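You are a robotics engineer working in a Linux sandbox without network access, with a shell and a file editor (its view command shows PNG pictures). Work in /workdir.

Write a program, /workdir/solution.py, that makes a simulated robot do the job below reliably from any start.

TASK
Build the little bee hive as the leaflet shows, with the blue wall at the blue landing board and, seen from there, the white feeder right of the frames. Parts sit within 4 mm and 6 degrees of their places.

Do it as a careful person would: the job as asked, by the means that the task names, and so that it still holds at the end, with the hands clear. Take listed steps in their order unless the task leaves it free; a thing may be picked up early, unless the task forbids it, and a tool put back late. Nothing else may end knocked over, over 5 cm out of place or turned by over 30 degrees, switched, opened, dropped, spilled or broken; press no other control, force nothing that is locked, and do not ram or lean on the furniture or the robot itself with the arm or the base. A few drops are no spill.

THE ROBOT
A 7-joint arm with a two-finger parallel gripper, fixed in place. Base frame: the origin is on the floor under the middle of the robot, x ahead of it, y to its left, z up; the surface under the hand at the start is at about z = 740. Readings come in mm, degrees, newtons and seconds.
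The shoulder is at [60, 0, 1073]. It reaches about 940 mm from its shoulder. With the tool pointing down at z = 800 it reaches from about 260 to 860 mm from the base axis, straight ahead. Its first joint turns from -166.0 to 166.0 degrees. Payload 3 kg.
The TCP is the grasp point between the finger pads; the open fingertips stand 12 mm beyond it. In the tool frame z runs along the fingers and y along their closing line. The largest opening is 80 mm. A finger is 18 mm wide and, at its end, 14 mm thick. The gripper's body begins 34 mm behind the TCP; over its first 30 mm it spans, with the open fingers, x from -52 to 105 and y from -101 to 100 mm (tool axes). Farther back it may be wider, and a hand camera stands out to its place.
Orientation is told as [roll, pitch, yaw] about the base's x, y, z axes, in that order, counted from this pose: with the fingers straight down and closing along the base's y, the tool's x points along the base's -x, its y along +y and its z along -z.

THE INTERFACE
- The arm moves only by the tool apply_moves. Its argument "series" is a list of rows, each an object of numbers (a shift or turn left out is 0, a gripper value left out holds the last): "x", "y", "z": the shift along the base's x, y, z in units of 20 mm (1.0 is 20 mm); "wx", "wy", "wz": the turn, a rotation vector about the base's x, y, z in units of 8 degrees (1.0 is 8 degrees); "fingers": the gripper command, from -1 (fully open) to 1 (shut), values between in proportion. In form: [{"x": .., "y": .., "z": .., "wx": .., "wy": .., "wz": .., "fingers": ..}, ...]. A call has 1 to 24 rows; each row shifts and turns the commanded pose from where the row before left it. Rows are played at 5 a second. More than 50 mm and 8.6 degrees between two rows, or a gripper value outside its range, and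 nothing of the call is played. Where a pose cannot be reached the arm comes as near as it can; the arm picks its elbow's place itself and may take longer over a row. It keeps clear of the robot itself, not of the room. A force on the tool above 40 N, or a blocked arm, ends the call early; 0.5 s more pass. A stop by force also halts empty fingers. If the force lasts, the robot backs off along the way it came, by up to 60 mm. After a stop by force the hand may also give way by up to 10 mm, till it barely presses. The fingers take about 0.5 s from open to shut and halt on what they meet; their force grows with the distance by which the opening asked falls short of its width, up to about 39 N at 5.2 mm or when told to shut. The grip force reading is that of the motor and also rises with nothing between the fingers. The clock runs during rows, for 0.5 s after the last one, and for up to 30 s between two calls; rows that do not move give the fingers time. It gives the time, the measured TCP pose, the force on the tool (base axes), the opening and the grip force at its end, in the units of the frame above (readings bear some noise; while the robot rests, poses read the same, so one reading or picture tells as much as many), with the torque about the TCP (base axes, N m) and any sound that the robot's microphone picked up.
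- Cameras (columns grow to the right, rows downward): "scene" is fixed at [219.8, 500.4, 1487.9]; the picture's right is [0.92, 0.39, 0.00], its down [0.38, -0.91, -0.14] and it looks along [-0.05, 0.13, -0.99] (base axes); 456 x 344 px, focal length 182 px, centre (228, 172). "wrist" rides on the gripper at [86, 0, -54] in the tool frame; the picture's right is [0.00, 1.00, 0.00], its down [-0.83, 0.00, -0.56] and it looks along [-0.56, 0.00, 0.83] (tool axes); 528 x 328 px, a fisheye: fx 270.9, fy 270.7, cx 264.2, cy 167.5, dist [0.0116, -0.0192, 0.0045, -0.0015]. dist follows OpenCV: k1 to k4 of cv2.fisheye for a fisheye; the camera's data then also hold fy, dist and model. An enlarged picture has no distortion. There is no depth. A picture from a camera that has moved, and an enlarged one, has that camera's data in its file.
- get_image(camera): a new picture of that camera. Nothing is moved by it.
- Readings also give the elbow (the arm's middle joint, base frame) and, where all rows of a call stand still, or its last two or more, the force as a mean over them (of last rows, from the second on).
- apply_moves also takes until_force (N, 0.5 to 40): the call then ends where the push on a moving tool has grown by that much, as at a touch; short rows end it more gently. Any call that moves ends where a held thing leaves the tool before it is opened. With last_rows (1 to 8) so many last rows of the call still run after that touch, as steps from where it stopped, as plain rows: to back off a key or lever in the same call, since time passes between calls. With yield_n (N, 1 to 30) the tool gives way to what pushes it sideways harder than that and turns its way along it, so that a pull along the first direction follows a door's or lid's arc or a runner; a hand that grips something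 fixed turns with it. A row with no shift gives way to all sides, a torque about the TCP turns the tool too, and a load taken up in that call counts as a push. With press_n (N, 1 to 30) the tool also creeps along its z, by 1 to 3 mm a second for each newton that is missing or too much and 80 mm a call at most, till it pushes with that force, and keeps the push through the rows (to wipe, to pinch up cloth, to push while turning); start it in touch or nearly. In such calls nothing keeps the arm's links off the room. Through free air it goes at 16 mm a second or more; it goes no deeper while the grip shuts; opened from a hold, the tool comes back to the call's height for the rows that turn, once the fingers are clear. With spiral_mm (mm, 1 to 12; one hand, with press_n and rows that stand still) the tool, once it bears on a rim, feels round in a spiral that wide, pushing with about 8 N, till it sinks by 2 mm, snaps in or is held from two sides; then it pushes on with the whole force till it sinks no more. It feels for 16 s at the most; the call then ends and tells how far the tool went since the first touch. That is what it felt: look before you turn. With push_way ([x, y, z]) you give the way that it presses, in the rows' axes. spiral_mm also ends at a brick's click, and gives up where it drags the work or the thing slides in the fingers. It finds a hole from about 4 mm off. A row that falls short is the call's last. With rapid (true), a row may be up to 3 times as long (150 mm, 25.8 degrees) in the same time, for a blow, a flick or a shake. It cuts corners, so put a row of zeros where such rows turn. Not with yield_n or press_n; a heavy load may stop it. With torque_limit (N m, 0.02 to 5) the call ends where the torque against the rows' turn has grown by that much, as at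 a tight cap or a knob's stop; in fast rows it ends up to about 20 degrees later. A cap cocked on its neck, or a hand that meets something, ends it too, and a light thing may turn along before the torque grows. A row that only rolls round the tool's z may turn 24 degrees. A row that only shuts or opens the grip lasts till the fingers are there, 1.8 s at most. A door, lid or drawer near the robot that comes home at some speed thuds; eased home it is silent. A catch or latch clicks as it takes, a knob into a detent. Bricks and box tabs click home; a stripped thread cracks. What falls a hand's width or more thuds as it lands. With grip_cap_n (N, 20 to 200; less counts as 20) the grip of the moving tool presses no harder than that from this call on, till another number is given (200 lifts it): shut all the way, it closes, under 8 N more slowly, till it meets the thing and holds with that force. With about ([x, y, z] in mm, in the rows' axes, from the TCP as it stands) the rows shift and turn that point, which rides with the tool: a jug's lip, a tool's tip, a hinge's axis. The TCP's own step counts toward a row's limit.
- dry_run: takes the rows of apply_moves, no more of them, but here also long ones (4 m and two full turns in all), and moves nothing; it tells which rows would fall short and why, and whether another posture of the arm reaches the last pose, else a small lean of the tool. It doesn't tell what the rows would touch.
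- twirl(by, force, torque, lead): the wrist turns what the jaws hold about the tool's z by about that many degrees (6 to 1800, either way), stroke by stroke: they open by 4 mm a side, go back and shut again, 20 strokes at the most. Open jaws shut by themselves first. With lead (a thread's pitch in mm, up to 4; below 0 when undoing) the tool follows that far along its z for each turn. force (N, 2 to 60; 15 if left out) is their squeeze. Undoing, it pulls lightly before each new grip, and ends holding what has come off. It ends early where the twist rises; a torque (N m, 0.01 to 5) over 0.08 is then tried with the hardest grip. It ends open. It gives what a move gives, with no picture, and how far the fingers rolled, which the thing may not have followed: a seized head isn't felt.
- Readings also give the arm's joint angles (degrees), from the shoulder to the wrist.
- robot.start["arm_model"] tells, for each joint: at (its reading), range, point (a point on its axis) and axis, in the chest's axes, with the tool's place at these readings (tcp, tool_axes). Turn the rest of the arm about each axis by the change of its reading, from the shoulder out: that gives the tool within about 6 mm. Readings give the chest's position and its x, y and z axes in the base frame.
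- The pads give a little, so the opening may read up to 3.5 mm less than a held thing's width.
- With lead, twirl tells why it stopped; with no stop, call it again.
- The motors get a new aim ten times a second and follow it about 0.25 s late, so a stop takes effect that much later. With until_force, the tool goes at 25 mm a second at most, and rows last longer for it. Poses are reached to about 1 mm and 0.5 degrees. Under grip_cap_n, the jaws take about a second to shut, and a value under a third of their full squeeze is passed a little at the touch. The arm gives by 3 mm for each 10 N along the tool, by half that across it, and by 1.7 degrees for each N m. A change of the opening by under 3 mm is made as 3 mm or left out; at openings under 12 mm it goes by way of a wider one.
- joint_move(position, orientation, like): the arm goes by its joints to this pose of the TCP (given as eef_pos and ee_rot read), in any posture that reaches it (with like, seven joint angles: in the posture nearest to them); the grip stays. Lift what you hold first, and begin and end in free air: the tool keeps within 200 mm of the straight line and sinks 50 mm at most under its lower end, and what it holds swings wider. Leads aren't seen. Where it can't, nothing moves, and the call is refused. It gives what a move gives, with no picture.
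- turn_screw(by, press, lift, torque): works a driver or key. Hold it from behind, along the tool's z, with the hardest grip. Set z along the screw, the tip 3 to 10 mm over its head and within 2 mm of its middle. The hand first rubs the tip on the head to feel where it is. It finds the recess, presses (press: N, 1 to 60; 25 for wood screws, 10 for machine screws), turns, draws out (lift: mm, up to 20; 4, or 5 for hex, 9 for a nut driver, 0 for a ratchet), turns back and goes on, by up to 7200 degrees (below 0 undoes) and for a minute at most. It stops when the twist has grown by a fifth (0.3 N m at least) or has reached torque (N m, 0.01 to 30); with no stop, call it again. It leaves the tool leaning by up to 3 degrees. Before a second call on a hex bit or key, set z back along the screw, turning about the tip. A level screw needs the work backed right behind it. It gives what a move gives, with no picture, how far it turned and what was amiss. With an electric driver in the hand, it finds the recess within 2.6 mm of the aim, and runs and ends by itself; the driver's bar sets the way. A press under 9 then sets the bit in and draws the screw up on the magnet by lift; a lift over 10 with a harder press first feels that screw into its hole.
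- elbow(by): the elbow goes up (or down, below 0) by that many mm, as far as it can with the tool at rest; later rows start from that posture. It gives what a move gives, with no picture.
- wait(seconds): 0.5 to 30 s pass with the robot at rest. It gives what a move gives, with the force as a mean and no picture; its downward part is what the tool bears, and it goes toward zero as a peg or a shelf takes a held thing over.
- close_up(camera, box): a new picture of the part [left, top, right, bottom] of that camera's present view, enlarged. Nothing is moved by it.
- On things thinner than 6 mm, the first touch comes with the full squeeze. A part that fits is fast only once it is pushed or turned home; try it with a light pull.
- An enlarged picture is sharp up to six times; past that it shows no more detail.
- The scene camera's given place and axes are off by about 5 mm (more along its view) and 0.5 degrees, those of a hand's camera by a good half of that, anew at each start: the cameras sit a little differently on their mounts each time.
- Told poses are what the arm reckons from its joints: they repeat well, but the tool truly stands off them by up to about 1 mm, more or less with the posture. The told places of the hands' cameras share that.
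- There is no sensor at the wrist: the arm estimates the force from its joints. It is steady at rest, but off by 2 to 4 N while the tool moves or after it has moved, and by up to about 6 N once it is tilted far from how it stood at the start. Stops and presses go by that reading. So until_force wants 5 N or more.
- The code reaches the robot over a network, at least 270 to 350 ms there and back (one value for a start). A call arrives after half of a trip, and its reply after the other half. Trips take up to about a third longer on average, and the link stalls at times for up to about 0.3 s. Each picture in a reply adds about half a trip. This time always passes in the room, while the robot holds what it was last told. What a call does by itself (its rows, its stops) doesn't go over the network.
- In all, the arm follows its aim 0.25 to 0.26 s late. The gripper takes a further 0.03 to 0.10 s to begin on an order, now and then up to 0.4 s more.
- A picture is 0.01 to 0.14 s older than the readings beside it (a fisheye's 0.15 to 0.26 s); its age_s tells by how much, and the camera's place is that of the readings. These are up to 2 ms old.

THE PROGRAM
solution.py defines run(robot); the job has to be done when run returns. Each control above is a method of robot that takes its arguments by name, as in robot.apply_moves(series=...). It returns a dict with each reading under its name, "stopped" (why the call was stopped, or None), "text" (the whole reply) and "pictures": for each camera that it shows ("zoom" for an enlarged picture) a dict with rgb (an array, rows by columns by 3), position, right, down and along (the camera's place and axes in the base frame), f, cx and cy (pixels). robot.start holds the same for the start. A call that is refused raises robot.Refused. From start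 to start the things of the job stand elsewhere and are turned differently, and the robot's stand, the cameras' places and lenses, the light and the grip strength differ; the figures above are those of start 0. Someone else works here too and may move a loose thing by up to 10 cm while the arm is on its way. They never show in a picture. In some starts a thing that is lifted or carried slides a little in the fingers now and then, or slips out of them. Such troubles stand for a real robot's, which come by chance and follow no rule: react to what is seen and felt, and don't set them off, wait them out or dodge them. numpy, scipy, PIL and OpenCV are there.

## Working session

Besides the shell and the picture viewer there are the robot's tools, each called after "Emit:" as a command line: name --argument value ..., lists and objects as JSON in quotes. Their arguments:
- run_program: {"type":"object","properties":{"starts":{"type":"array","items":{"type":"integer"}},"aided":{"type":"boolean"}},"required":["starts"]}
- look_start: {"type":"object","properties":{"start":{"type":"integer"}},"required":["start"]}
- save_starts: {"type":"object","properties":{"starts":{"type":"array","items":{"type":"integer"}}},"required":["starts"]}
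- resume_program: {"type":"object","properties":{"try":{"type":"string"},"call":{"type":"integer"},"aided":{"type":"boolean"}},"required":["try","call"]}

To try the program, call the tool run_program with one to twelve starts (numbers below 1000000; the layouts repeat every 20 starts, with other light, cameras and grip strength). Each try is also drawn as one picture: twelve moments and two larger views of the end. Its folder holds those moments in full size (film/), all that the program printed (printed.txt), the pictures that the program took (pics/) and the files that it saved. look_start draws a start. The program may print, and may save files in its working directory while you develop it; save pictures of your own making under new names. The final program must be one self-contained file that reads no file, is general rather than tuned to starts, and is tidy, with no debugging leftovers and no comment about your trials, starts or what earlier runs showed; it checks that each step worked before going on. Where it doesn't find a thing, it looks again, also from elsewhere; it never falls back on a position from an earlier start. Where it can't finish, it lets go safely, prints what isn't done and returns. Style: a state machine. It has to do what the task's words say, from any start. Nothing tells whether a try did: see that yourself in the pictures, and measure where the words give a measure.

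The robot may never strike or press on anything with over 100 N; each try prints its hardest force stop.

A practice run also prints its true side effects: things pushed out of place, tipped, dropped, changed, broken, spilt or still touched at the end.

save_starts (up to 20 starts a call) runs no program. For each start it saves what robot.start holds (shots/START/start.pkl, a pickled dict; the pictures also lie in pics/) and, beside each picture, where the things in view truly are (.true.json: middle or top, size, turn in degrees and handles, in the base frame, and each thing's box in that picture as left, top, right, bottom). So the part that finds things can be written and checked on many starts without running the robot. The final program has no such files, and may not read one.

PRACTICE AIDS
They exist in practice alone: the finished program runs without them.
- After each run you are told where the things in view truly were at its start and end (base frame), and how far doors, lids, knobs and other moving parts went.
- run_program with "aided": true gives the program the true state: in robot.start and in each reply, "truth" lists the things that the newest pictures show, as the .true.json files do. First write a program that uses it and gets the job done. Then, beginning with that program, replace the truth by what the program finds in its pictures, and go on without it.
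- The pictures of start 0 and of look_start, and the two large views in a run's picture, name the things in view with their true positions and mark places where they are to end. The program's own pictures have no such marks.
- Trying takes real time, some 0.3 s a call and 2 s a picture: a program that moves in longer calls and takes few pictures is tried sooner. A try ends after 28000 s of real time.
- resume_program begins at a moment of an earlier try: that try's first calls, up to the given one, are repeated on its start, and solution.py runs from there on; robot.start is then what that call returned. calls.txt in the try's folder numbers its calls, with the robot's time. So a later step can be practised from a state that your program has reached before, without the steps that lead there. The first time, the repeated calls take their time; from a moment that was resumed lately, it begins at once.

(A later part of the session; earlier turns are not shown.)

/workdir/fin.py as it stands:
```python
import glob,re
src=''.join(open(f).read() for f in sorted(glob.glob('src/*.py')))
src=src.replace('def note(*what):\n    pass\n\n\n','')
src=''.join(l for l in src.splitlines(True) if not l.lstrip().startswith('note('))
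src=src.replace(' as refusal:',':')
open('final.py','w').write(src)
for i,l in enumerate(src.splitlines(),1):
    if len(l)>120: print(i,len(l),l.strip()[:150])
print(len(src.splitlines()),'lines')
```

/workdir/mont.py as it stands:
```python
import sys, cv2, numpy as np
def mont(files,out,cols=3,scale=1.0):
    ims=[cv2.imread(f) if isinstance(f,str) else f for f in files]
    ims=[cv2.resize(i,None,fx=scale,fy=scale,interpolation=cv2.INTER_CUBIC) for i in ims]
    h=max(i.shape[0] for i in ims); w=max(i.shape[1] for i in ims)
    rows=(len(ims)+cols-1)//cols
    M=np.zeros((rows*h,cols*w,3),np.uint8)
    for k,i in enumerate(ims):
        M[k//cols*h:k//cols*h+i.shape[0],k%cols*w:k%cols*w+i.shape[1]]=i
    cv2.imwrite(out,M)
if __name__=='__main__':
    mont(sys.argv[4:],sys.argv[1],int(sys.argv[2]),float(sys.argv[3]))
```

```bash
cd /workdir && ls runs/055_start237; grep -nE "plug|dropped|seek|STOP" runs/055_start237/notes.txt 2>/dev/null | cut -c1-200 | tail -40; cat runs/055_start237/printed.txt | cut -c1-200; echo; cat runs/063_start255/printed.txt | cut -c1-200; cat src/g_plan.py
```

```text
calls.txt
film.png
printed.txt
solution.py
plug: the arm was stopped: stopped in row 7: the held thing left the tool; the commanded pose is now the measured one
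plug: the arm was stopped: stopped in row 9: the held thing left the tool; the commanded pose is now the measured one
plug: the arm was stopped: stopped in row 9: the held thing left the tool; the commanded pose is now the measured one
plug: it is not to be seen
plug: it is not to be seen
plug: it is not to be seen
plug: it is not to be seen
plug: it is not to be seen
plug: it is not to be seen
plug: it is not to be seen
plug: it is not to be seen
plug: it is not to be seen
plug: it is not to be seen
plug: it is not to be seen
Not done: plug, roof

plug: the arm was stopped: the held thing left the tool; the commanded pose is now the measured one
plug: it is not to be seen
plug: it is not to be seen
plug: it is not to be seen
plug: it is not to be seen
plug: it is not to be seen
plug: it is not to be seen
plug: it is not to be seen
plug: it is not to be seen
plug: it is not to be seen
plug: it is not to be seen
plug: it is not to be seen
plug: it is not to be seen
plug: it is not to be seen
plug: it is not to be seen
plug: it is not to be seen
plug: it is not to be seen
plug: it is not to be seen
Not done: plug, roof


# ---------------------------------------------------------------- the leaflet's steps, and ways to do them

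# A grip is the hand's pose in the part's frame. A step's seats are poses on the floor board, and the part goes
# in along `way` by `depth`. Handles are grips that only serve to move a part about. Its lies are the angles
# of roll at which it may be set on the table; from some of them it tips over to the one before.
Grip = namedtuple("Grip", "cost hand width")
Step = namedtuple("Step", "kind grips seats depth way handles lies", defaults=[-UP, [], ()])
Route = namedtuple("Route", "cost path joints")
Pick = namedtuple("Pick", "cost grip opening route")
Place = namedtuple("Place", "cost goal drop route")
Plan = namedtuple("Plan", "purpose pick place")
BUILD, SET_DOWN, SLIDE, DRAG, NUDGE = "build", "set down", "slide", "drag", "nudge"
HANGING = (FRAME_KIND, FEEDER_KIND)
STEEPEST = 66.0    # the most that the hand is leaned


def grips(shape, width, places, yaws, pitches, backs=(0,)):
    """Grips at (cost, x, y, z) places, or so far back from them, with the hand's body clear of the part."""
    every = [Grip(cost + abs(pitch) / 25 + back / 10, pose(x, y, z, yaw, pitch) @ pose(z=back), width)
             for (cost, x, y, z), yaw, pitch, back in itertools.product(places, yaws, pitches, backs)]
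    return sorted((g for g in every if clearance([(HAND, g.hand)], [(shape, np.eye(4))], 5) > 3), key=lambda g: g.cost)


def backed_off(hand, by):
    """The hand's pose, moved as nearly upwards as the gap between its pads allows."""
    return shifted(hand, by * unit(UP - hand[2, 1] * hand[:3, 1]))


def both_ways(x, y, z, yaw):
    return [pose(x, y, z, yaw), pose(x, y, z, yaw + 180)]


def leaflet_steps():
    leans, steep = (0, 15, -15, 28, -28), (45, -45, 57, -57, 35, -35)
    halves, across, quarters = (0, 180), (90, -90), (0, 90, 180, 270)

    post_grips = (grips(POST, 26, [(0, 0, 0, 92)], quarters, leans)
                  + grips(POST, 26, [(1, 0, 0, 88), (2, 0, 0, 60)], quarters, steep, [6]))
    post_handles = grips(POST, 26, [(abs(z - 52) / 18, 0, 0, z) for z in (8, 28, 52, 76, 97)], quarters,
                         [side * pitch for pitch in (70, 90, 105, 120, 135, 145) for side in (-1, 1)], [3])

    def post(x, y, yaw):
        return Step(POST_KIND, post_grips, [pose(x, y, BOARD, yaw)], 18, handles=post_handles, lies=[90])

    def wall(kind, z, seats, teeth=(-18, 18, -54, 54)):
        places = [(abs(x) / 25 + up / 8, x, 0, z + up) for x in (0, -30, 30) for up in (0, 5)]
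        by_tooth = grips(kind.shape, 15.4, [(abs(x) / 25, x, 0, 92) for x in teeth], across, (45, -45), [17])
        return Step(kind, grips(kind.shape, 9, places, halves, (0, 15, -15, 30, 40, 50)), seats, WALL_HEIGHT,
                    handles=by_tooth)

    def hanging(kind, width, x, lies=()):
        """Leaning back brings the camera too near a lug to measure well, so those grips cost more."""
        places = np.array([(0, 0, 0, -6), (1, 0, 0, 3), (1.5, 0, 0, 5), (4, -35, 0, 0), (4, 35, 0, 0)])
        every = (grips(kind.shape, width, places, halves, (0, 15, 28))
                 + grips(kind.shape, width, places + [3, 0, 0, 0], halves, (-15, -28)))
        return Step(kind, sorted(every, key=lambda grip: grip.cost), both_ways(x, MIDDLE, RIM - 0.6, 90), 92, lies=lies)

    block_grips = [grip for z, yaw, pitches in ((18, -90, (30, 38, 46)), (21, -90, [27]), (18, 90, [-39]))
                   for grip in grips(BLOCK, 56, [((z - 18) / 5, 0, -16.5, z)], [yaw], pitches)]
    block_handles = (grips(BLOCK, 56, [(0, 0, -4, 17)], across, leans)
                     + grips(BLOCK, 12, [(1, 0, -6, 26)], halves, leans)
                     + grips(BLOCK, 56, [(2, 0, -5, 12)], across, range(-180, 180, 15), (7, 14))
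                     + [Grip(12, pose(0, 4.5, 12, roll=-90) @ pose(yaw=yaw, pitch=pitch), 24)
                        for yaw in halves for pitch in leans + (42, -42)])
    plug_handles = (grips(PLUG, 32, [(0, 0, 0, 27)], range(0, 360, 15), (40, 52, -40))
                    + grips(PLUG, 32, [(0, 0, 0, 23)], across, steep + across, [3])
                    + grips(PLUG, 23, [(0, 0, 0, 2)], across, (135, -135, 150, -150), [1]))
    ridge = [(abs(x) / 20, x, 0, 85.5) for x in (0, -15, 15)]
    askew = [Grip(0, pose(x, -3 * side, 89.5, roll=20 * side) @ pose(yaw=yaw, pitch=pitch), 25) for pitch, x, side, yaw
             in itertools.product((0, 12, -12, 24, -24), (-50, 50, -85, 85, -115, 115), (-1, 1), halves)]
    return [
        post(-SIDE, BACK, 90), post(SIDE, BACK, 0), post(SIDE, FRONT, 270), post(-SIDE, FRONT, 180),
        wall(BACK_KIND, 86, both_ways(0, BACK, BOARD, 0)),
        *(wall(END_KIND, 94, both_ways(x, MIDDLE, BOARD, 90), teeth=()) for x in (-SIDE, SIDE)),
        wall(BLUE_KIND, 86, both_ways(0, FRONT, BOARD, 0)),
        Step(BLOCK_KIND, sorted(block_grips, key=lambda grip: grip.cost), [pose(0, FRONT - 4.5, BOARD)], 11,
             np.array([0.0, 1.0, 0.0]), block_handles, (0, 25, 90, 125, 180)),
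        *(hanging(FRAME_KIND, 20, x) for x in NOTCHES[:4]),
        hanging(FEEDER_KIND, 26, NOTCHES[4], [0]),
        Step(CROWN_KIND, grips(CROWN, 42, [(0, 0, 0, 21.5)], range(0, 360, 30), (0, -10, -20)),
             both_ways(0, MIDDLE, RIM, 0), 0, lies=[0]),
        Step(PLUG_KIND, grips(PLUG, 32, [(0, 0, 0, 30)], range(0, 360, 15), leans),
             [pose(0, MIDDLE, RIM + CROWN_TOP - PLUG_STEM, yaw) for yaw in quarters], PLUG_STEM,
             handles=plug_handles, lies=(0, 20, 90, 115)),
        Step(ROOF_KIND, grips(ROOF, 22, ridge, halves, leans), both_ways(0, MIDDLE, ROOF_SEAT, 0), 25,
             handles=askew, lies=[0]),
    ]


def racks(found):
    """The racks, as (shape, pose), from the (kind, pose) of the parts that stand in them."""
    def racked(*kinds):
        return [T for kind, T in found if kind in kinds and abs(T[2, 3] - kind.rests[0][2, 3]) < 3 and tilt_of(T) < 5]

    out = []
    for poses, half_x, half_y in ((racked(POST_KIND), 21, 21), (racked(END_KIND, BACK_KIND, BLUE_KIND), 47, 26)):
        if poses:
            corners = np.vstack([apply(T, slab(half_x, half_y, 0, 1)) for T in poses])[:, :2]
            corners = np.vstack([np.insert(corners, 2, z, axis=1) for z in (TABLE, TABLE + BOARD)])
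            out.append((Shape([corners], step=8.0), np.eye(4)))
    hanging = racked(*HANGING)
    if hanging:
        across = [apply(inv(hanging[0]), T[:3, 3])[1] for T in hanging]
        spares = range(1 + (len(hanging) < 5))
        boards = [end + side * (26.5 + 47 * spare) for end, side in ((min(across), -1), (max(across), 1))
                  for spare in spares]
        solids = [box(-68, 68, y - 5.5, y + 5.5, -101, -LUG) for y in boards]
        solids += [box(57 * side, 68 * side, min(boards), max(boards), -25, -LUG) for side in (-1, 1)]
        out.append((Shape(solids, step=5.0), hanging[0]))
    return out


class Planner:
    """Chooses grips and straight ways among the things on the table."""

    def __init__(self, kinematics, parts, fixtures, skyline, failures):
        self.kinematics, self.parts, self.skyline, self.failures = kinematics, parts, skyline, failures
        self.things = [TABLE_TOP, *parts, *fixtures]

    def failed(self, hand):
        return any(np.linalg.norm((hand - T)[:3, 3]) < 6 and np.linalg.norm(turn_between(hand, T)) < 6
                   for T in self.failures)

    def room(self, hand, gap, load=()):
        return clearance(outfit(hand, gap, load), self.things, 12.0)

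    def fits(self, hand, gap, margin):
        """Whether the fingers have this margin at a pose, and the hand's body a wider one."""
        return (clearance(fingers(hand, gap), self.things, 5.0) >= margin
                and clearance([(HAND, hand)], self.things, 10.0) >= 6)

    def opening(self, hand, width, spares=(18, 10, 6), margin=1.5):
        """The widest opening around a part of this width for which there is room, also on the way to it, or None."""
        way = [backed_off(hand, by) for by in (0, 10, 20, 32)]
        return next((width + spare for spare in spares if all(self.fits(T, width + spare, margin) for T in way)), None)

    def route(self, start, gap, load=()):
        """A way from the poses in start straight up, and on to where the hand and its load can travel."""
        hand = start[-1]
        rise = self.skyline - heights(outfit(hand, gap, load))[0]
        outward = (hand[:3, 3] - self.kinematics.shoulder) * [1, 1, 0]
        radius = np.linalg.norm(outward)
        top = shifted(hand, (np.clip(radius, 370, 660) / radius - 1) * outward + max(rise + 60, 90) * UP)
        for lift in (max(rise + 15, 60), 90, 45):
            clear = shifted(hand, lift * UP)
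            cost, joints = self.kinematics.follow([*start, between(hand, clear, 0.33), between(hand, clear, 0.67),
                                                   clear, between(clear, top, 0.5), top])
            if cost < 7 and all(self.room(between(clear, top, k), gap, load) >= 10 for k in np.linspace(0, 1, 6)):
                return Route(cost + max(tilt_of(hand) - 46, 0) / 8, [*start, clear, top], joints[-1])
        return None

    def pick(self, step, grip, T):
        """The way to take a part at pose T with this grip, or None."""
        hand = T @ grip.hand
        opening = tilt_of(hand) < STEEPEST and not self.failed(hand) and self.opening(hand, grip.width)
        route = opening and self.route([hand], opening, [(step.kind.shape, inv(grip.hand))])
        return Pick(grip.cost + route.cost + (grip.width + 18 - opening) / 8, grip, opening, route) if route else None

    def place(self, step, width, held, goals):
        """The easiest way to bring a held part to one of the goals, or None. It may be let go a little above it."""
        places = []
        for goal in goals:
            hand = goal @ inv(held)
            drops = range(22 if step.kind in HANGING and goal[2, 3] > TABLE + 95 else 1)
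            drop = next((h for h in drops if tilt_of(hand) < STEEPEST and self.fits(shifted(hand, h * UP), width, 0.8)),
                        None)
            if drop is not None:
                start, tight = [shifted(hand, drop * UP)], 0
                if step.way[2] == 0:
                    start.append(shifted(hand, -25 * goal[:3, :3] @ step.way + 8 * UP))
                    tight = max(8 - clearance([(HAND, start[-1])], self.things, 8.0), 0)
                route = tight < 7 and self.route(start, width, [(step.kind.shape, held)])
                if route:
                    places.append(Place(route.cost + drop / 4 + tight / 2, goal, drop, route))
        return min(places, key=lambda place: place.cost, default=None)

    def plan(self, step, T, seats):
        """The easiest way to take the part at pose T and bring it to one of the seats, or None."""
        best, least = None, np.inf
        for grip in step.grips:
            if least <= grip.cost + 0.15:
                break
            pick = self.pick(step, grip, T)
            place = pick and self.place(step, grip.width, inv(grip.hand), seats)
            if place and pick.cost + place.cost < least:
                best, least = Plan(BUILD, pick, place), pick.cost + place.cost
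        return best

    def set_down(self, step, T, seats, berths):
        """A plan to move the part at pose T to a berth where it is more upright or easier to take, or None."""
        def lie(U):
            return round((tilt_of(U) if U[2, 1] > -0.3 else 360 - tilt_of(U)) / 90 + 0.3)

        def rank(U):
            leans = [round(tilt_of(g.hand)) for g in every[:150]
                     if tilt_of(U @ g.hand) < 50 and self.fits(U @ g.hand, g.width + 10, 1.5)]
            return lie(U), min(leans, default=180), -len(leans)

        every = step.handles + step.grips
        picks = sorted(filter(None, (self.pick(step, grip, T) for grip in every)), key=lambda pick: pick.cost)
        best, least = None, rank(T)
        for goal, rest in berths if picks else ():
            if lie(rest) > least[0] or clearance([(step.kind.shape, shifted(goal, 4 * UP))], self.parts, 3.0) < 3:
                continue
            for pick in [pick for pick in picks if tilt_of(goal @ pick.grip.hand) < STEEPEST][:8]:
                place = self.place(step._replace(way=-UP), pick.grip.width, inv(pick.grip.hand), [goal])
                if place:
                    if self.plan(step, rest, seats):
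                        return Plan(SET_DOWN, pick, place)
                    if rank(rest) < least:
                        best, least = Plan(SET_DOWN, pick, place), rank(rest)
                    break
        return best

    def shove(self, purpose, grip, opening, hands, goal):
        """The plan that moves the hand, with a part under it, through these poses, or None."""
        if not self.failed(hands[0]) and all(self.fits(hand, opening, 1.5) for hand in hands):
            there, away = self.route(hands[::-1], opening), self.route(hands, opening)
            if there and away:
                return Plan(purpose, Pick(there.cost, grip, opening, there._replace(path=there.path[-3:])),
                            Place(away.cost, goal, 0, away))
        return None

    def slide(self, step, T, seats, ground):
        """A plan to slide the part at pose T over the ground to where it is easy to take, or None."""
        shape = step.kind.shape
        easy = step._replace(grips=[grip for grip in step.grips if tilt_of(T @ grip.hand) < 50][:8])
        handles = [(grip, self.opening(T @ grip.hand, grip.width)) for grip in step.handles
                   if len(self.kinematics.solutions(T @ grip.hand))]
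        handles = [(grip, opening) for grip, opening in handles if opening and tilt_of(T @ grip.hand) < 55][:60]
        shifts = np.vstack([[0, 0, 0], *(ring(radius, 0, 12) for radius in (45, 90, 135, 180))])
        moves = [(x, y, turn) for x, y, _ in shifts for turn in (range(-150, 151, 30) if step.kind.period else [0])
                 if not (x or y) or ground.distance(T[None, :3, 3] + [x, y, 0])[0] < -shape.radius / 3]
        for move in sorted(moves, key=lambda m: np.hypot(*m[:2]) + abs(m[2]) * shape.radius / 50) if handles else ():
            way = [slid(T, k * np.array(move)) for k in np.linspace(0, 1, 8)]
            if (any(clearance([(shape, U)], self.things[1:], 10.0) < min(k + 1, 8) for k, U in enumerate(way[1:]))
                    or not any(self.fits(way[-1] @ g.hand, g.width + 22, 2.0) for g in easy.grips)):
                continue
            then = self.plan(easy, way[-1], seats)
            for grip, opening in handles if then and then.pick.route.cost < 2.5 else ():
                plan = self.shove(SLIDE, grip, opening, [U @ grip.hand for U in way], way[-1])
                if plan:
                    return plan
        return None

    def drag(self, step, T, ground):
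        """A plan to drag a hemmed-in part at pose T aside, under a fingertip's edge, or None."""
        shape = step.kind.shape
        plumb = apply(T, shape.centre) + np.outer(np.arange(100, -100, -0.5), UP)
        top = plumb[np.argmax(shape.distance(apply(inv(T), plumb)) < 0)]
        level = np.argsort(np.abs(T[2, :3]))[0]
        heading = np.degrees(np.arctan2(T[1, level], T[0, level]))
        tight = max(clearance([(shape, T)], self.things[1:], 2.0) - 1, -1.5)
        barred = [g for g in step.grips + step.handles if tilt_of(T @ g.hand) < 50 and not self.pick(step, g, T)]
        for radius, direction in itertools.product((15, 30, 50, 80), range(0, 360, 45)):
            shifts = np.outer(np.linspace(0, radius, 6), pose(yaw=heading + direction)[:3, 0])
            goal = shifted(T, shifts[-1])
            if (ground.distance(goal[None, :3, 3])[0] > max(ground.distance(T[None, :3, 3])[0], 0)
                    or any(clearance([(shape, shifted(T, by))], self.things[1:], 2.0) < tight for by in shifts[1:])
                    or not any(self.fits(goal @ g.hand, g.width + 14, 1.5) and self.pick(step, g, goal)
                               for g in barred)):
                continue
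            for pitch, turn in itertools.product((0, 25, -25), range(0, 360, 45)):
                hand = pose(*top, heading + turn, pitch, 8) @ pose(-9 * np.sign(pitch), 14, 12)
                plan = self.shove(DRAG, Grip(0, inv(T) @ hand, 0), 0, [shifted(hand, shift) for shift in shifts], goal)
                if plan:
                    return plan
        return None

    def nudge(self, shape, T, seat):
        """A plan to push a part that hangs off centre at pose T along its notches, by a lug's end, or None."""
        along, *across = apply(inv(seat), T[:3, 3])
        plans = []
        for beside, (yaw, half) in itertools.product((0, -6, 6), ((0, 9), (180, 9), (90, 14), (270, 14))):
            home = shape.corners[:, 0].max() + half
            hands = [seat @ pose(np.sign(along) * (home + back), beside, 3, yaw) for back in (16, 8, 0)]
            plans.append(np.hypot(*across) < 3.5 and self.shove(NUDGE, Grip(0, inv(T) @ hands[0], 0), 0, hands, seat))
        return min(filter(None, plans), key=lambda plan: plan.pick.cost, default=None)
```

```bash
cd /workdir && python fin.py && cp final.py solution.py && python -c "import solution" && diff final_062.py solution.py; awk 'length>120' solution.py | wc -l; wc -l solution.py; grep -nE "note\(|open\(|pickle|truth" solution.py; rm -rf src_070; cp -r src src_070; cp final.py final_070.py
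```

```text
2146 lines
1629a1630,1631
>         if not self.lookouts:
>             raise Trouble("the arm does not get over the table")
2074c2076
<             return self.find_floor if self.troubles < PATIENCE else self.withdraw
---
>             return self.come_round if self.troubles < PATIENCE else self.withdraw
2082a2085,2095
> 
>     def come_round(self):
>         """Frees an arm that the camera's mast keeps from the table: forearm up, shoulder round, forearm down."""
>         arm = self.arm
>         if self.kinematics.azimuth(arm.hand[:3, 3]) > 100:
>             for joints, angles in (([3], [35]), ([0, 1, 2, 4], [0, -40, 0, 0]), ([3], [130])):
>                 goal = arm.joints
>                 goal[joints] = angles
>                 for q in np.linspace(arm.joints, goal, 7)[1:]:
>                     arm.jump(self.kinematics.forward(q)[0], q)
>         return self.find_floor
0
2146 solution.py
```

Emit:
run_program --starts '[1058,261,262,263,264,265,266,267,268,269,270,271]'

```text
start 1058: the program ran to its end; ended at 1224 s after 670 calls; force stops 0; side effects: none; picture: runs/070_start1058/film.png
truly, at the start (base frame, mm): hive floor board middle [330.0, 551.0, 752.0], turned -3.0 degrees; corner post middle [260.0, 693.0, 807.0], turned 0.0 degrees; corner post middle [320.0, 693.0, 807.0], turned 90.0 degrees; corner post middle [380.0, 693.0, 807.0], turned 0.0 degrees; corner post middle [440.0, 693.0, 807.0], turned 90.0 degrees; end wall middle [70.0, 384.0, 798.0], turned 0.0 degrees; end wall middle [70.0, 430.0, 798.0], turned 0.0 degrees; notched wall middle [70.0, 476.0, 798.0], turned 0.0 degrees; entrance wall middle [70.0, 522.0, 798.0], turned 0.0 degrees; comb frame middle [-34.0, 653.0, 796.0], turned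 0.0 degrees; comb frame middle [13.0, 653.0, 796.0], turned 0.0 degrees; comb frame middle [60.0, 653.0, 796.0], turned 0.0 degrees; comb frame middle [107.0, 653.0, 796.0], turned 0.0 degrees; syrup feeder middle [154.0, 653.0, 798.0], turned 0.0 degrees; entrance block middle [498.0, 452.0, 752.0], turned 30.0 degrees; crown board middle [676.0, 423.0, 751.0], turned 0.0 degrees
truly, at the end (base frame, mm): hive roof middle [328.0, 565.0, 904.0], turned -3.0 degrees; leaflet middle [232.0, 881.0, 873.0], turned -11.0 degrees
post: the arm does not get over the table
The hive is built.

start 261: the program ran to its end; ended at 1105 s after 622 calls; force stops 0; side effects: none; picture: runs/070_start261/film.png
truly, at the start (base frame, mm): hive floor board middle [415.0, -302.0, 752.0], turned -88.0 degrees; corner post middle [593.0, -210.0, 807.0], turned -90.0 degrees; corner post middle [593.0, -270.0, 807.0], turned 0.0 degrees; corner post middle [593.0, -330.0, 807.0], turned -90.0 degrees; corner post middle [593.0, -390.0, 807.0], turned 0.0 degrees; end wall middle [284.0, -20.0, 798.0], turned -90.0 degrees; end wall middle [330.0, -20.0, 798.0], turned -90.0 degrees; notched wall middle [376.0, -20.0, 798.0], turned -90.0 degrees; entrance wall middle [422.0, -20.0, 798.0], turned -90.0 degrees; comb frame middle [553.0, 84.0, 796.0], turned -90.0 degrees; comb frame middle [553.0, 37.0, 796.0], turned -90.0 degrees; comb frame middle [553.0, -10.0, 796.0], turned -90.0 degrees; comb frame middle [553.0, -57.0, 796.0], turned -90.0 degrees; syrup feeder middle [553.0, -104.0, 798.0], turned -90.0 degrees; entrance block middle [268.0, -378.0, 752.0], turned -131.0 degrees; crown board middle [368.0, -623.0, 751.0], turned -87.0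 degrees
truly, at the end (base frame, mm): hive floor board middle [415.0, -301.0, 752.0], turned -88.0 degrees; hive roof middle [429.0, -301.0, 903.0], turned -88.0 degrees; leaflet middle [818.0, -294.0, 873.0], turned -91.0 degrees
crown board: the arm was stopped: stopped in row 5: the held thing left the tool; the commanded pose is now the measured one
The hive is built.

start 262: the program ran to its end; ended at 1208 s after 669 calls; force stops 0; side effects: none; picture: runs/070_start262/film.png
truly, at the start (base frame, mm): hive floor board middle [365.0, 520.0, 752.0], turned -5.0 degrees; corner post middle [260.0, 693.0, 807.0], turned 0.0 degrees; corner post middle [320.0, 693.0, 807.0], turned 90.0 degrees; corner post middle [380.0, 693.0, 807.0], turned 0.0 degrees; corner post middle [440.0, 693.0, 807.0], turned 90.0 degrees; end wall middle [70.0, 384.0, 798.0], turned 0.0 degrees; end wall middle [70.0, 430.0, 798.0], turned 0.0 degrees; notched wall middle [70.0, 476.0, 798.0], turned 0.0 degrees; entrance wall middle [70.0, 522.0, 798.0], turned 0.0 degrees; comb frame middle [-34.0, 653.0, 796.0], turned 0.0 degrees; comb frame middle [13.0, 653.0, 796.0], turned 0.0 degrees; comb frame middle [60.0, 653.0, 796.0], turned 0.0 degrees; comb frame middle [107.0, 653.0, 796.0], turned 0.0 degrees; syrup feeder middle [154.0, 653.0, 798.0], turned 0.0 degrees; entrance block middle [188.0, 421.0, 752.0], turned -65.0 degrees; crown board middle [692.0, 484.0, 751.0], turned -12.0 degrees
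truly, at the end (base frame, mm): hive floor board middle [366.0, 519.0, 752.0], turned -5.0 degrees; corner post middle [461.0, 460.0, 807.0], turned -95.0 degrees; corner post middle [262.0, 477.0, 807.0], turned 175.0 degrees; entrance wall middle [361.0, 469.0, 816.0], turned -5.0 degrees; entrance block middle [360.0, 463.0, 776.0], turned -5.0 degrees; hive roof middle [370.0, 534.0, 903.0], turned 175.0 degrees; leaflet middle [239.0, 909.0, 873.0], turned 0.0 degrees
The hive is built.

start 263: the program ran to its end; ended at 1290 s after 745 calls; force stops 1, the hardest at 40 N; side effects: none; picture: runs/070_start263/film.png
truly, at the start (base frame, mm): hive floor board middle [443.0, -332.0, 752.0], turned -87.0 degrees; corner post middle [593.0, -260.0, 807.0], turned -90.0 degrees; corner post middle [593.0, -320.0, 807.0], turned 0.0 degrees; corner post middle [593.0, -380.0, 807.0], turned -90.0 degrees; corner post middle [593.0, -440.0, 807.0], turned 0.0 degrees; end wall middle [284.0, -70.0, 798.0], turned -90.0 degrees; end wall middle [330.0, -70.0, 798.0], turned -90.0 degrees; notched wall middle [376.0, -70.0, 798.0], turned -90.0 degrees; entrance wall middle [422.0, -70.0, 798.0], turned -90.0 degrees; comb frame middle [553.0, 34.0, 796.0], turned -90.0 degrees; comb frame middle [553.0, -13.0, 796.0], turned -90.0 degrees; comb frame middle [553.0, -60.0, 796.0], turned -90.0 degrees; comb frame middle [553.0, -107.0, 796.0], turned -90.0 degrees; syrup feeder middle [553.0, -154.0, 798.0], turned -90.0 degrees; entrance block middle [262.0, -294.0, 752.0], turned 85.0 degrees; crown board middle [387.0, -628.0, 751.0], turned -102.0 degrees
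truly, at the end (base frame, mm): hive floor board middle [442.0, -332.0, 752.0], turned -88.0 degrees; corner post middle [395.0, -434.0, 808.0], turned -178.0 degrees; corner post middle [527.0, -429.0, 807.0], turned -87.0 degrees; end wall middle [461.0, -431.0, 816.0], turned 2.0 degrees; entrance block middle [385.0, -333.0, 776.0], turned -86.0 degrees; hive roof middle [457.0, -329.0, 903.0], turned 93.0 degrees; leaflet middle [812.0, -239.0, 873.0], turned -87.0 degrees
notched wall: it does not go in
The hive is built.

start 264: the program ran to its end; ended at 1149 s after 640 calls; force stops 0; side effects: none; picture: runs/070_start264/film.png
truly, at the start (base frame, mm): hive floor board middle [438.0, -400.0, 752.0], turned -90.0 degrees; corner post middle [593.0, -310.0, 807.0], turned -90.0 degrees; corner post middle [593.0, -370.0, 807.0], turned 0.0 degrees; corner post middle [593.0, -430.0, 807.0], turned -90.0 degrees; corner post middle [593.0, -490.0, 807.0], turned 0.0 degrees; end wall middle [284.0, -120.0, 798.0], turned -90.0 degrees; end wall middle [330.0, -120.0, 798.0], turned -90.0 degrees; notched wall middle [376.0, -120.0, 798.0], turned -90.0 degrees; entrance wall middle [422.0, -120.0, 798.0], turned -90.0 degrees; comb frame middle [553.0, -16.0, 796.0], turned -90.0 degrees; comb frame middle [553.0, -63.0, 796.0], turned -90.0 degrees; comb frame middle [553.0, -110.0, 796.0], turned -90.0 degrees; comb frame middle [553.0, -157.0, 796.0], turned -90.0 degrees; syrup feeder middle [553.0, -204.0, 798.0], turned -90.0 degrees; entrance block middle [308.0, -242.0, 752.0], turned 82.0 degrees; crown board middle [343.0, -697.0, 751.0], turned -100.0 degrees
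truly, at the end (base frame, mm): hive floor board middle [439.0, -399.0, 752.0], turned -90.0 degrees; corner post middle [388.0, -299.0, 807.0], turned 90.0 degrees; corner post middle [388.0, -499.0, 807.0], turned -180.0 degrees; corner post middle [520.0, -499.0, 807.0], turned -90.0 degrees; end wall middle [453.0, -499.0, 816.0], turned 0.0 degrees; entrance wall middle [388.0, -398.0, 816.0], turned -90.0 degrees; entrance block middle [382.0, -398.0, 776.0], turned -90.0 degrees; hive roof middle [455.0, -400.0, 903.0], turned -90.0 degrees; leaflet middle [807.0, -283.0, 873.0], turned -95.0 degrees
The hive is built.

start 265: the program ran to its end; ended at 1164 s after 641 calls; force stops 0; side effects: none; picture: runs/070_start265/film.png
truly, at the start (base frame, mm): hive floor board middle [354.0, 455.0, 752.0], turned -2.0 degrees; corner post middle [260.0, 643.0, 807.0], turned 0.0 degrees; corner post middle [320.0, 643.0, 807.0], turned 90.0 degrees; corner post middle [380.0, 643.0, 807.0], turned 0.0 degrees; corner post middle [440.0, 643.0, 807.0], turned 90.0 degrees; end wall middle [70.0, 334.0, 798.0], turned 0.0 degrees; end wall middle [70.0, 380.0, 798.0], turned 0.0 degrees; notched wall middle [70.0, 426.0, 798.0], turned 0.0 degrees; entrance wall middle [70.0, 472.0, 798.0], turned 0.0 degrees; comb frame middle [-34.0, 603.0, 796.0], turned 0.0 degrees; comb frame middle [13.0, 603.0, 796.0], turned 0.0 degrees; comb frame middle [60.0, 603.0, 796.0], turned 0.0 degrees; comb frame middle [107.0, 603.0, 796.0], turned 0.0 degrees; syrup feeder middle [214.0, 689.0, 784.0], turned -180.0 degrees; entrance block middle [282.0, 314.0, 752.0], turned -3.0 degrees; crown board middle [670.0, 395.0, 751.0], turned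 -1.0 degrees
truly, at the end (base frame, mm): hive roof middle [355.0, 470.0, 903.0], turned -1.0 degrees
roof: it has moved
The hive is built.

start 266: the program ran to its end; ended at 1460 s after 773 calls; force stops 0; side effects: none; picture: runs/070_start266/film.png
truly, at the start (base frame, mm): hive floor board middle [475.0, 446.0, 752.0], turned -49.0 degrees; corner post middle [532.0, 589.0, 807.0], turned -45.0 degrees; corner post middle [575.0, 547.0, 807.0], turned 45.0 degrees; corner post middle [617.0, 504.0, 807.0], turned -45.0 degrees; corner post middle [660.0, 462.0, 807.0], turned 45.0 degrees; end wall middle [179.0, 505.0, 798.0], turned -45.0 degrees; end wall middle [212.0, 537.0, 798.0], turned -45.0 degrees; notched wall middle [244.0, 570.0, 798.0], turned -45.0 degrees; entrance wall middle [277.0, 603.0, 798.0], turned -45.0 degrees; comb frame middle [296.0, 769.0, 796.0], turned -45.0 degrees; comb frame middle [329.0, 736.0, 796.0], turned -45.0 degrees; comb frame middle [362.0, 702.0, 796.0], turned -45.0 degrees; comb frame middle [396.0, 669.0, 796.0], turned -45.0 degrees; syrup feeder middle [429.0, 636.0, 798.0], turned -45.0 degrees; entrance block middle [277.0, 418.0, 752.0], turned 32.0 degrees; crown board middle [648.0, 102.0, 751.0], turned -46.0 degrees
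truly, at the end (base frame, mm): hive floor board middle [476.0, 447.0, 752.0], turned -49.0 degrees; corner post middle [472.0, 576.0, 807.0], turned 41.0 degrees; corner post middle [372.0, 489.0, 807.0], turned 131.0 degrees; end wall middle [422.0, 532.0, 816.0], turned 41.0 degrees; entrance block middle [434.0, 411.0, 776.0], turned -49.0 degrees; hive roof middle [487.0, 455.0, 903.0], turned 131.0 degrees; leaflet middle [747.0, 705.0, 873.0], turned -45.0 degrees
entrance block: the arm cannot reach its place
crown board: the arm was stopped: stopped in row 6: the held thing left the tool; the commanded pose is now the measured one
roof: the arm was stopped: stopped in row 4: the held thing left the tool; the commanded pose is now the measured one
The hive is built.

start 267: the program ran to its end; ended at 1159 s after 659 calls; force stops 0; side effects: none; picture: runs/070_start267/film.png
truly, at the start (base frame, mm): hive floor board middle [558.0, 363.0, 752.0], turned -48.0 degrees; corner post middle [603.0, 518.0, 807.0], turned -45.0 degrees; corner post middle [646.0, 476.0, 807.0], turned 45.0 degrees; corner post middle [688.0, 433.0, 807.0], turned -45.0 degrees; corner post middle [730.0, 391.0, 807.0], turned 45.0 degrees; end wall middle [250.0, 434.0, 798.0], turned -45.0 degrees; end wall middle [283.0, 467.0, 798.0], turned -45.0 degrees; notched wall middle [315.0, 499.0, 798.0], turned -45.0 degrees; entrance wall middle [348.0, 532.0, 798.0], turned -45.0 degrees; comb frame middle [367.0, 698.0, 796.0], turned -45.0 degrees; comb frame middle [400.0, 665.0, 796.0], turned -45.0 degrees; comb frame middle [433.0, 631.0, 796.0], turned -45.0 degrees; comb frame middle [467.0, 598.0, 796.0], turned -45.0 degrees; syrup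 feeder middle [500.0, 565.0, 798.0], turned -45.0 degrees; entrance block middle [407.0, 261.0, 752.0], turned -106.0 degrees; crown board middle [771.0, 27.0, 751.0], turned 110.0 degrees
truly, at the end (base frame, mm): hive floor board middle [558.0, 363.0, 752.0], turned -48.0 degrees; hive roof middle [569.0, 373.0, 903.0], turned 132.0 degrees; leaflet middle [818.0, 634.0, 873.0], turned -45.0 degrees
The hive is built.

start 268: the program ran to its end; ended at 1162 s after 665 calls; force stops 0; side effects: none; picture: runs/070_start268/film.png
truly, at the start (base frame, mm): hive floor board middle [418.0, -354.0, 752.0], turned -93.0 degrees; corner post middle [593.0, -260.0, 807.0], turned -90.0 degrees; corner post middle [593.0, -320.0, 807.0], turned 0.0 degrees; corner post middle [593.0, -380.0, 807.0], turned -90.0 degrees; corner post middle [593.0, -440.0, 807.0], turned 0.0 degrees; end wall middle [284.0, -70.0, 798.0], turned -90.0 degrees; end wall middle [330.0, -70.0, 798.0], turned -90.0 degrees; notched wall middle [376.0, -70.0, 798.0], turned -90.0 degrees; entrance wall middle [422.0, -70.0, 798.0], turned -90.0 degrees; comb frame middle [553.0, 34.0, 796.0], turned -90.0 degrees; comb frame middle [553.0, -13.0, 796.0], turned -90.0 degrees; comb frame middle [553.0, -60.0, 796.0], turned -90.0 degrees; comb frame middle [553.0, -107.0, 796.0], turned -90.0 degrees; syrup feeder middle [553.0, -154.0, 798.0], turned -90.0 degrees; entrance block middle [294.0, -184.0, 752.0], turned -49.0 degrees; crown board middle [362.0, -641.0, 751.0], turned 91.0 degrees
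truly, at the end (base frame, mm): hive floor board middle [419.0, -352.0, 752.0], turned -93.0 degrees; corner post middle [362.0, -449.0, 807.0], turned 177.0 degrees; corner post middle [494.0, -457.0, 808.0], turned -92.0 degrees; end wall middle [428.0, -453.0, 816.0], turned -3.0 degrees; hive roof middle [434.0, -354.0, 904.0], turned -94.0 degrees; leaflet middle [772.0, -242.0, 873.0], turned -85.0 degrees
post: it has moved
post: it has moved
crown board: it has moved
The hive is built.

start 269: the program ran to its end; ended at 1251 s after 672 calls; force stops 0; side effects: none; picture: runs/070_start269/film.png
truly, at the start (base frame, mm): hive floor board middle [439.0, -352.0, 752.0], turned 95.0 degrees; corner post middle [593.0, -260.0, 807.0], turned -90.0 degrees; corner post middle [593.0, -320.0, 807.0], turned 0.0 degrees; corner post middle [593.0, -380.0, 807.0], turned -90.0 degrees; corner post middle [593.0, -440.0, 807.0], turned 0.0 degrees; end wall middle [284.0, -70.0, 798.0], turned -90.0 degrees; end wall middle [330.0, -70.0, 798.0], turned -90.0 degrees; notched wall middle [376.0, -70.0, 798.0], turned -90.0 degrees; entrance wall middle [422.0, -70.0, 798.0], turned -90.0 degrees; comb frame middle [553.0, 34.0, 796.0], turned -90.0 degrees; comb frame middle [553.0, -13.0, 796.0], turned -90.0 degrees; comb frame middle [553.0, -60.0, 796.0], turned -90.0 degrees; comb frame middle [553.0, -107.0, 796.0], turned -90.0 degrees; syrup feeder middle [553.0, -154.0, 798.0], turned -90.0 degrees; entrance block middle [276.0, -279.0, 752.0], turned 169.0 degrees; crown board middle [320.0, -623.0, 751.0], turned -80.0 degrees
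truly, at the end (base frame, mm): hive floor board middle [439.0, -353.0, 752.0], turned 95.0 degrees; hive roof middle [426.0, -357.0, 903.0], turned 96.0 degrees; leaflet middle [807.0, -257.0, 873.0], turned -93.0 degrees
The hive is built.

start 270: the program ran to its end; ended at 1209 s after 650 calls; force stops 0; side effects: none; picture: runs/070_start270/film.png
truly, at the start (base frame, mm): hive floor board middle [338.0, 458.0, 752.0], turned -4.0 degrees; corner post middle [260.0, 643.0, 807.0], turned 0.0 degrees; corner post middle [320.0, 643.0, 807.0], turned 90.0 degrees; corner post middle [380.0, 643.0, 807.0], turned 0.0 degrees; corner post middle [440.0, 643.0, 807.0], turned 90.0 degrees; end wall middle [70.0, 334.0, 798.0], turned 0.0 degrees; end wall middle [70.0, 380.0, 798.0], turned 0.0 degrees; notched wall middle [70.0, 426.0, 798.0], turned 0.0 degrees; entrance wall middle [70.0, 472.0, 798.0], turned 0.0 degrees; comb frame middle [-34.0, 603.0, 796.0], turned 0.0 degrees; comb frame middle [13.0, 603.0, 796.0], turned 0.0 degrees; comb frame middle [60.0, 603.0, 796.0], turned 0.0 degrees; comb frame middle [107.0, 603.0, 796.0], turned 0.0 degrees; syrup feeder middle [154.0, 603.0, 798.0], turned 0.0 degrees; entrance block middle [518.0, 384.0, 752.0], turned 145.0 degrees; crown board middle [726.0, 371.0, 751.0], turned -176.0 degrees
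truly, at the end (base frame, mm): hive floor board middle [338.0, 458.0, 752.0], turned -4.0 degrees; corner post middle [443.0, 531.0, 807.0], turned -4.0 degrees; corner post middle [244.0, 545.0, 808.0], turned 87.0 degrees; corner post middle [434.0, 400.0, 807.0], turned -94.0 degrees; corner post middle [234.0, 414.0, 807.0], turned 176.0 degrees; end wall middle [439.0, 466.0, 816.0], turned -94.0 degrees; end wall middle [239.0, 479.0, 816.0], turned -94.0 degrees; notched wall middle [344.0, 539.0, 816.0], turned 176.0 degrees; entrance wall middle [334.0, 407.0, 816.0], turned -4.0 degrees; comb frame middle [267.0, 478.0, 823.0], turned 176.0 degrees; comb frame middle [303.0, 475.0, 823.0], turned -4.0 degrees; comb frame middle [338.0, 473.0, 823.0], turned -4.0 degrees; comb frame middle [374.0, 469.0, 823.0], turned -5.0 degrees; syrup feeder middle [410.0, 466.0, 825.0], turned -4.0 degrees; crown board middle [330.0, 638.0, 786.0], turned -180.0 degrees; cork bung middle [530.0, 564.0, 756.0], turned 159.0 degrees
plug: the arm was stopped: stopped in row 3: the held thing left the tool; the commanded pose is now the measured one
plug: there is no way to move it
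plug: there is no way to move it
plug: there is no way to move it
plug: there is no way to move it
plug: there is no way to move it
plug: there is no way to move it
plug: there is no way to move it
Not done: plug, roof

start 271: the program ran to its end; ended at 1140 s after 669 calls; force stops 0; side effects: none; picture: runs/070_start271/film.png
truly, at the start (base frame, mm): hive floor board middle [628.0, 204.0, 752.0], turned -45.0 degrees; corner post middle [674.0, 377.0, 807.0], turned -45.0 degrees; corner post middle [716.0, 335.0, 807.0], turned 45.0 degrees; corner post middle [759.0, 292.0, 807.0], turned -45.0 degrees; corner post middle [801.0, 250.0, 807.0], turned 45.0 degrees; end wall middle [321.0, 293.0, 798.0], turned -45.0 degrees; end wall middle [353.0, 325.0, 798.0], turned -45.0 degrees; notched wall middle [386.0, 358.0, 798.0], turned -45.0 degrees; entrance wall middle [418.0, 390.0, 798.0], turned -45.0 degrees; comb frame middle [437.0, 557.0, 796.0], turned -45.0 degrees; comb frame middle [471.0, 523.0, 796.0], turned -45.0 degrees; comb frame middle [504.0, 490.0, 796.0], turned -45.0 degrees; comb frame middle [537.0, 457.0, 796.0], turned -45.0 degrees; syrup feeder middle [570.0, 424.0, 798.0], turned -45.0 degrees; entrance block middle [400.0, 200.0, 752.0], turned 162.0 degrees; crown board middle [754.0, -47.0, 751.0], turned -39.0 degrees
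truly, at the end (base frame, mm): hive floor board middle [628.0, 204.0, 752.0], turned -45.0 degrees; corner post middle [614.0, 332.0, 807.0], turned 45.0 degrees; corner post middle [521.0, 239.0, 807.0], turned 135.0 degrees; end wall middle [568.0, 286.0, 816.0], turned -135.0 degrees; hive roof middle [638.0, 215.0, 903.0], turned 135.0 degrees; leaflet middle [900.0, 466.0, 873.0], turned -46.0 degrees
roof: it has moved
The hive is built.
```

View /workdir/runs/070_start270/film.png

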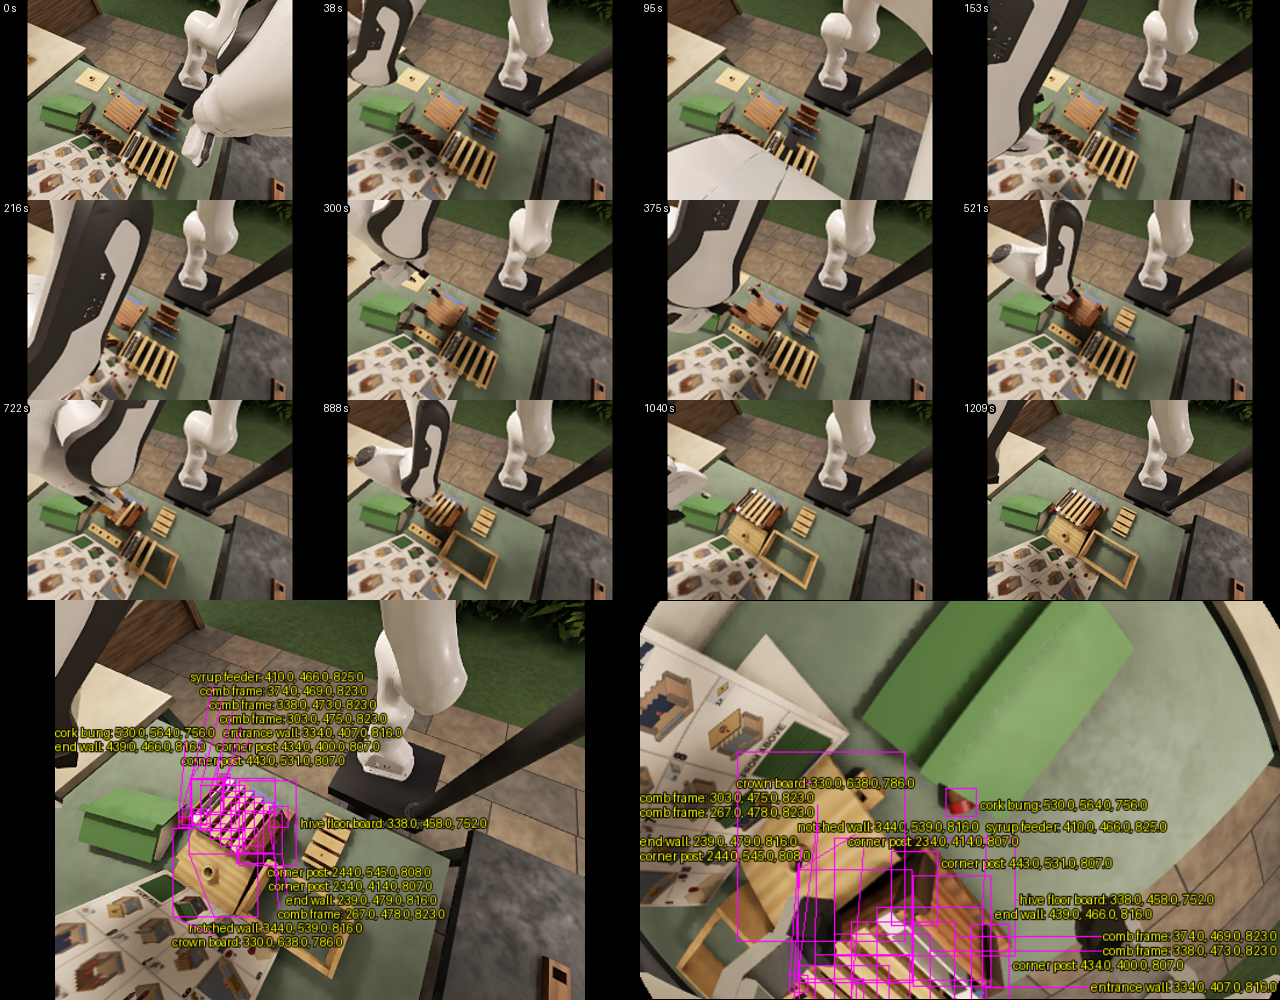

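```bash
cd /workdir && cat fv.py; ls runs/070_start270/pics | grep png | wc -l; ls runs/070_start270/pics | grep png | tail -60 | tr '\n' ' '; awk '$2>880' runs/070_start270/calls.txt | awk '{printf "%s:%s:%s ", $1,$2,substr($4,1,5)}' | cut -c1-4000
```

```text
# fv.py RUN 'range of zoom pictures' cols w : montage of a final run's own pictures
import sys,glob,cv2,numpy as np
from mont import mont
d=sorted(glob.glob(f'/workdir/runs/{sys.argv[1]}*'))[0]
F=sorted(glob.glob(d+'/pics/*_zoom.png'),key=lambda f:int(f.split('/')[-1].split('_')[0])); print(len(F))
w=int(sys.argv[4]); ims=[]
for i in eval(sys.argv[2]):
    if i>=len(F): break
    im=cv2.imread(F[i]); im=cv2.resize(im,(w,w*3//4),interpolation=cv2.INTER_AREA); cv2.putText(im,f"{i} c{F[i].split('/')[-1].split('_')[0]}",(3,12),0,0.45,(0,255,255),1); ims.append(im)
mont(ims,'pics/m.png',int(sys.argv[3]),1.0)
160
489_zoom.png 491_zoom.png 502_zoom.png 507_zoom.png 509_zoom.png 521_zoom.png 523_zoom.png 535_zoom.png 539_zoom.png 541_zoom.png 553_zoom.png 555_zoom.png 567_zoom.png 571_zoom.png 573_zoom.png 582_zoom.png 584_zoom.png 593_zoom.png 597_zoom.png 599_zoom.png 601_zoom.png 603_zoom.png 607_zoom.png 609_zoom.png 623_zoom.png 625_zoom.png 628_zoom.png 630_zoom.png 632_zoom.png 634_zoom.png 636_zoom.png 638_zoom.png 641_zoom.png 644_zoom.png 646_zoom.png 648_zoom.png 651_zoom.png 653_zoom.png 655_zoom.png 657_zoom.png 661_zoom.png 663_zoom.png 665_zoom.png 667_zoom.png 670_zoom.png 672_zoom.png 674_zoom.png 676_zoom.png 679_zoom.png 681_zoom.png 683_zoom.png 686_zoom.png 689_zoom.png 691_zoom.png 693_zoom.png 695_zoom.png 698_zoom.png 700_zoom.png 702_zoom.png 704_zoom.png 511:882.3:apply 512:886.5:apply 513:888.3:apply 514:889.6:apply 515:891.0:apply 516:892.6:apply 517:893.8:apply 518:894.2:close 519:897.3:joint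 520:897.6:dry_r 521:899.4:apply 522:899.8:close 523:901.7:apply 524:902.0:close 525:903.8:apply 526:906.6:apply 527:908.4:apply 528:910.0:apply 529:913.0:apply 530:915.3:joint 531:915.6:dry_r 532:917.1:apply 533:917.4:close 534:919.2:apply 535:919.5:close 536:921.1:apply 537:922.4:apply 538:924.4:apply 539:926.7:apply 540:928.0:apply 541:929.4:apply 542:930.8:apply 543:932.0:apply 544:932.4:close 545:933.7:apply 546:936.2:joint 547:936.5:close 548:939.5:joint 549:939.9:close 550:944.5:joint 551:944.8:close 552:947.7:joint 553:948.0:close 554:952.8:joint 555:953.1:dry_r 556:954.5:apply 557:954.8:close 558:956.9:apply 559:957.2:close 560:958.7:apply 561:961.4:apply 562:962.6:apply 563:963.8:apply 564:965.0:apply 565:966.8:apply 566:968.4:apply 567:971.0:apply 568:973.5:joint 569:973.9:dry_r 570:975.2:apply 571:976.8:apply 572:978.8:joint 573:979.1:close 574:981.9:joint 575:982.3:close 576:986.9:joint 577:987.2:close 578:990.1:joint 579:990.4:close 580:1011.0:joint 581:1011.3:close 582:1014.2:joint 583:1014.5:close 584:1019.1:joint 585:1019.5:close 586:1022.4:joint 587:1022.7:close 588:1032.6:apply 589:1036.9:joint 590:1037.2:close 591:1040.0:joint 592:1040.3:close 593:1044.9:joint 594:1045.2:close 595:1048.1:joint 596:1048.4:close 597:1069.7:apply 598:1072.4:joint 599:1072.7:close 600:1077.2:joint 601:1077.6:close 602:1080.4:joint 603:1080.8:close 604:1086.2:joint 605:1086.5:close 606:1089.9:apply 607:1097.0:joint 608:1097.3:close 609:1101.8:joint 610:1102.1:close 611:1105.0:joint 612:1105.3:close 613:1110.8:joint 614:1111.1:close 615:1114.6:apply 616:1121.6:joint 617:1121.9:close 618:1126.4:joint 619:1126.7:close 620:1129.6:joint 621:1129.9:close 622:1135.4:joint 623:1135.7:close 624:1139.1:apply 625:1146.0:joint 626:1146.3:close 627:1150.8:joint 628:1151.2:close 629:1154.0:joint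 630:1154.3:close 631:1159.8:joint 632:1160.1:close 633:1163.5:apply 634:1170.5:joint 635:1170.8:close 636:1175.3:joint 637:1175.6:close 638:1178.7:joint 639:1179.0:close 640:1184.4:joint 641:1184.7:close 642:1187.5:apply 643:1194.4:joint 644:1194.7:close 645:1199.2:joint 646:1199.5:close 647:1202.4:joint 648:1202.8:close 649:1208.2:joint 650:1208.5:close 
```

```bash
cd /workdir && python fv.py 070_start270 'range(112,132)' 5 280
```

```text
157
```

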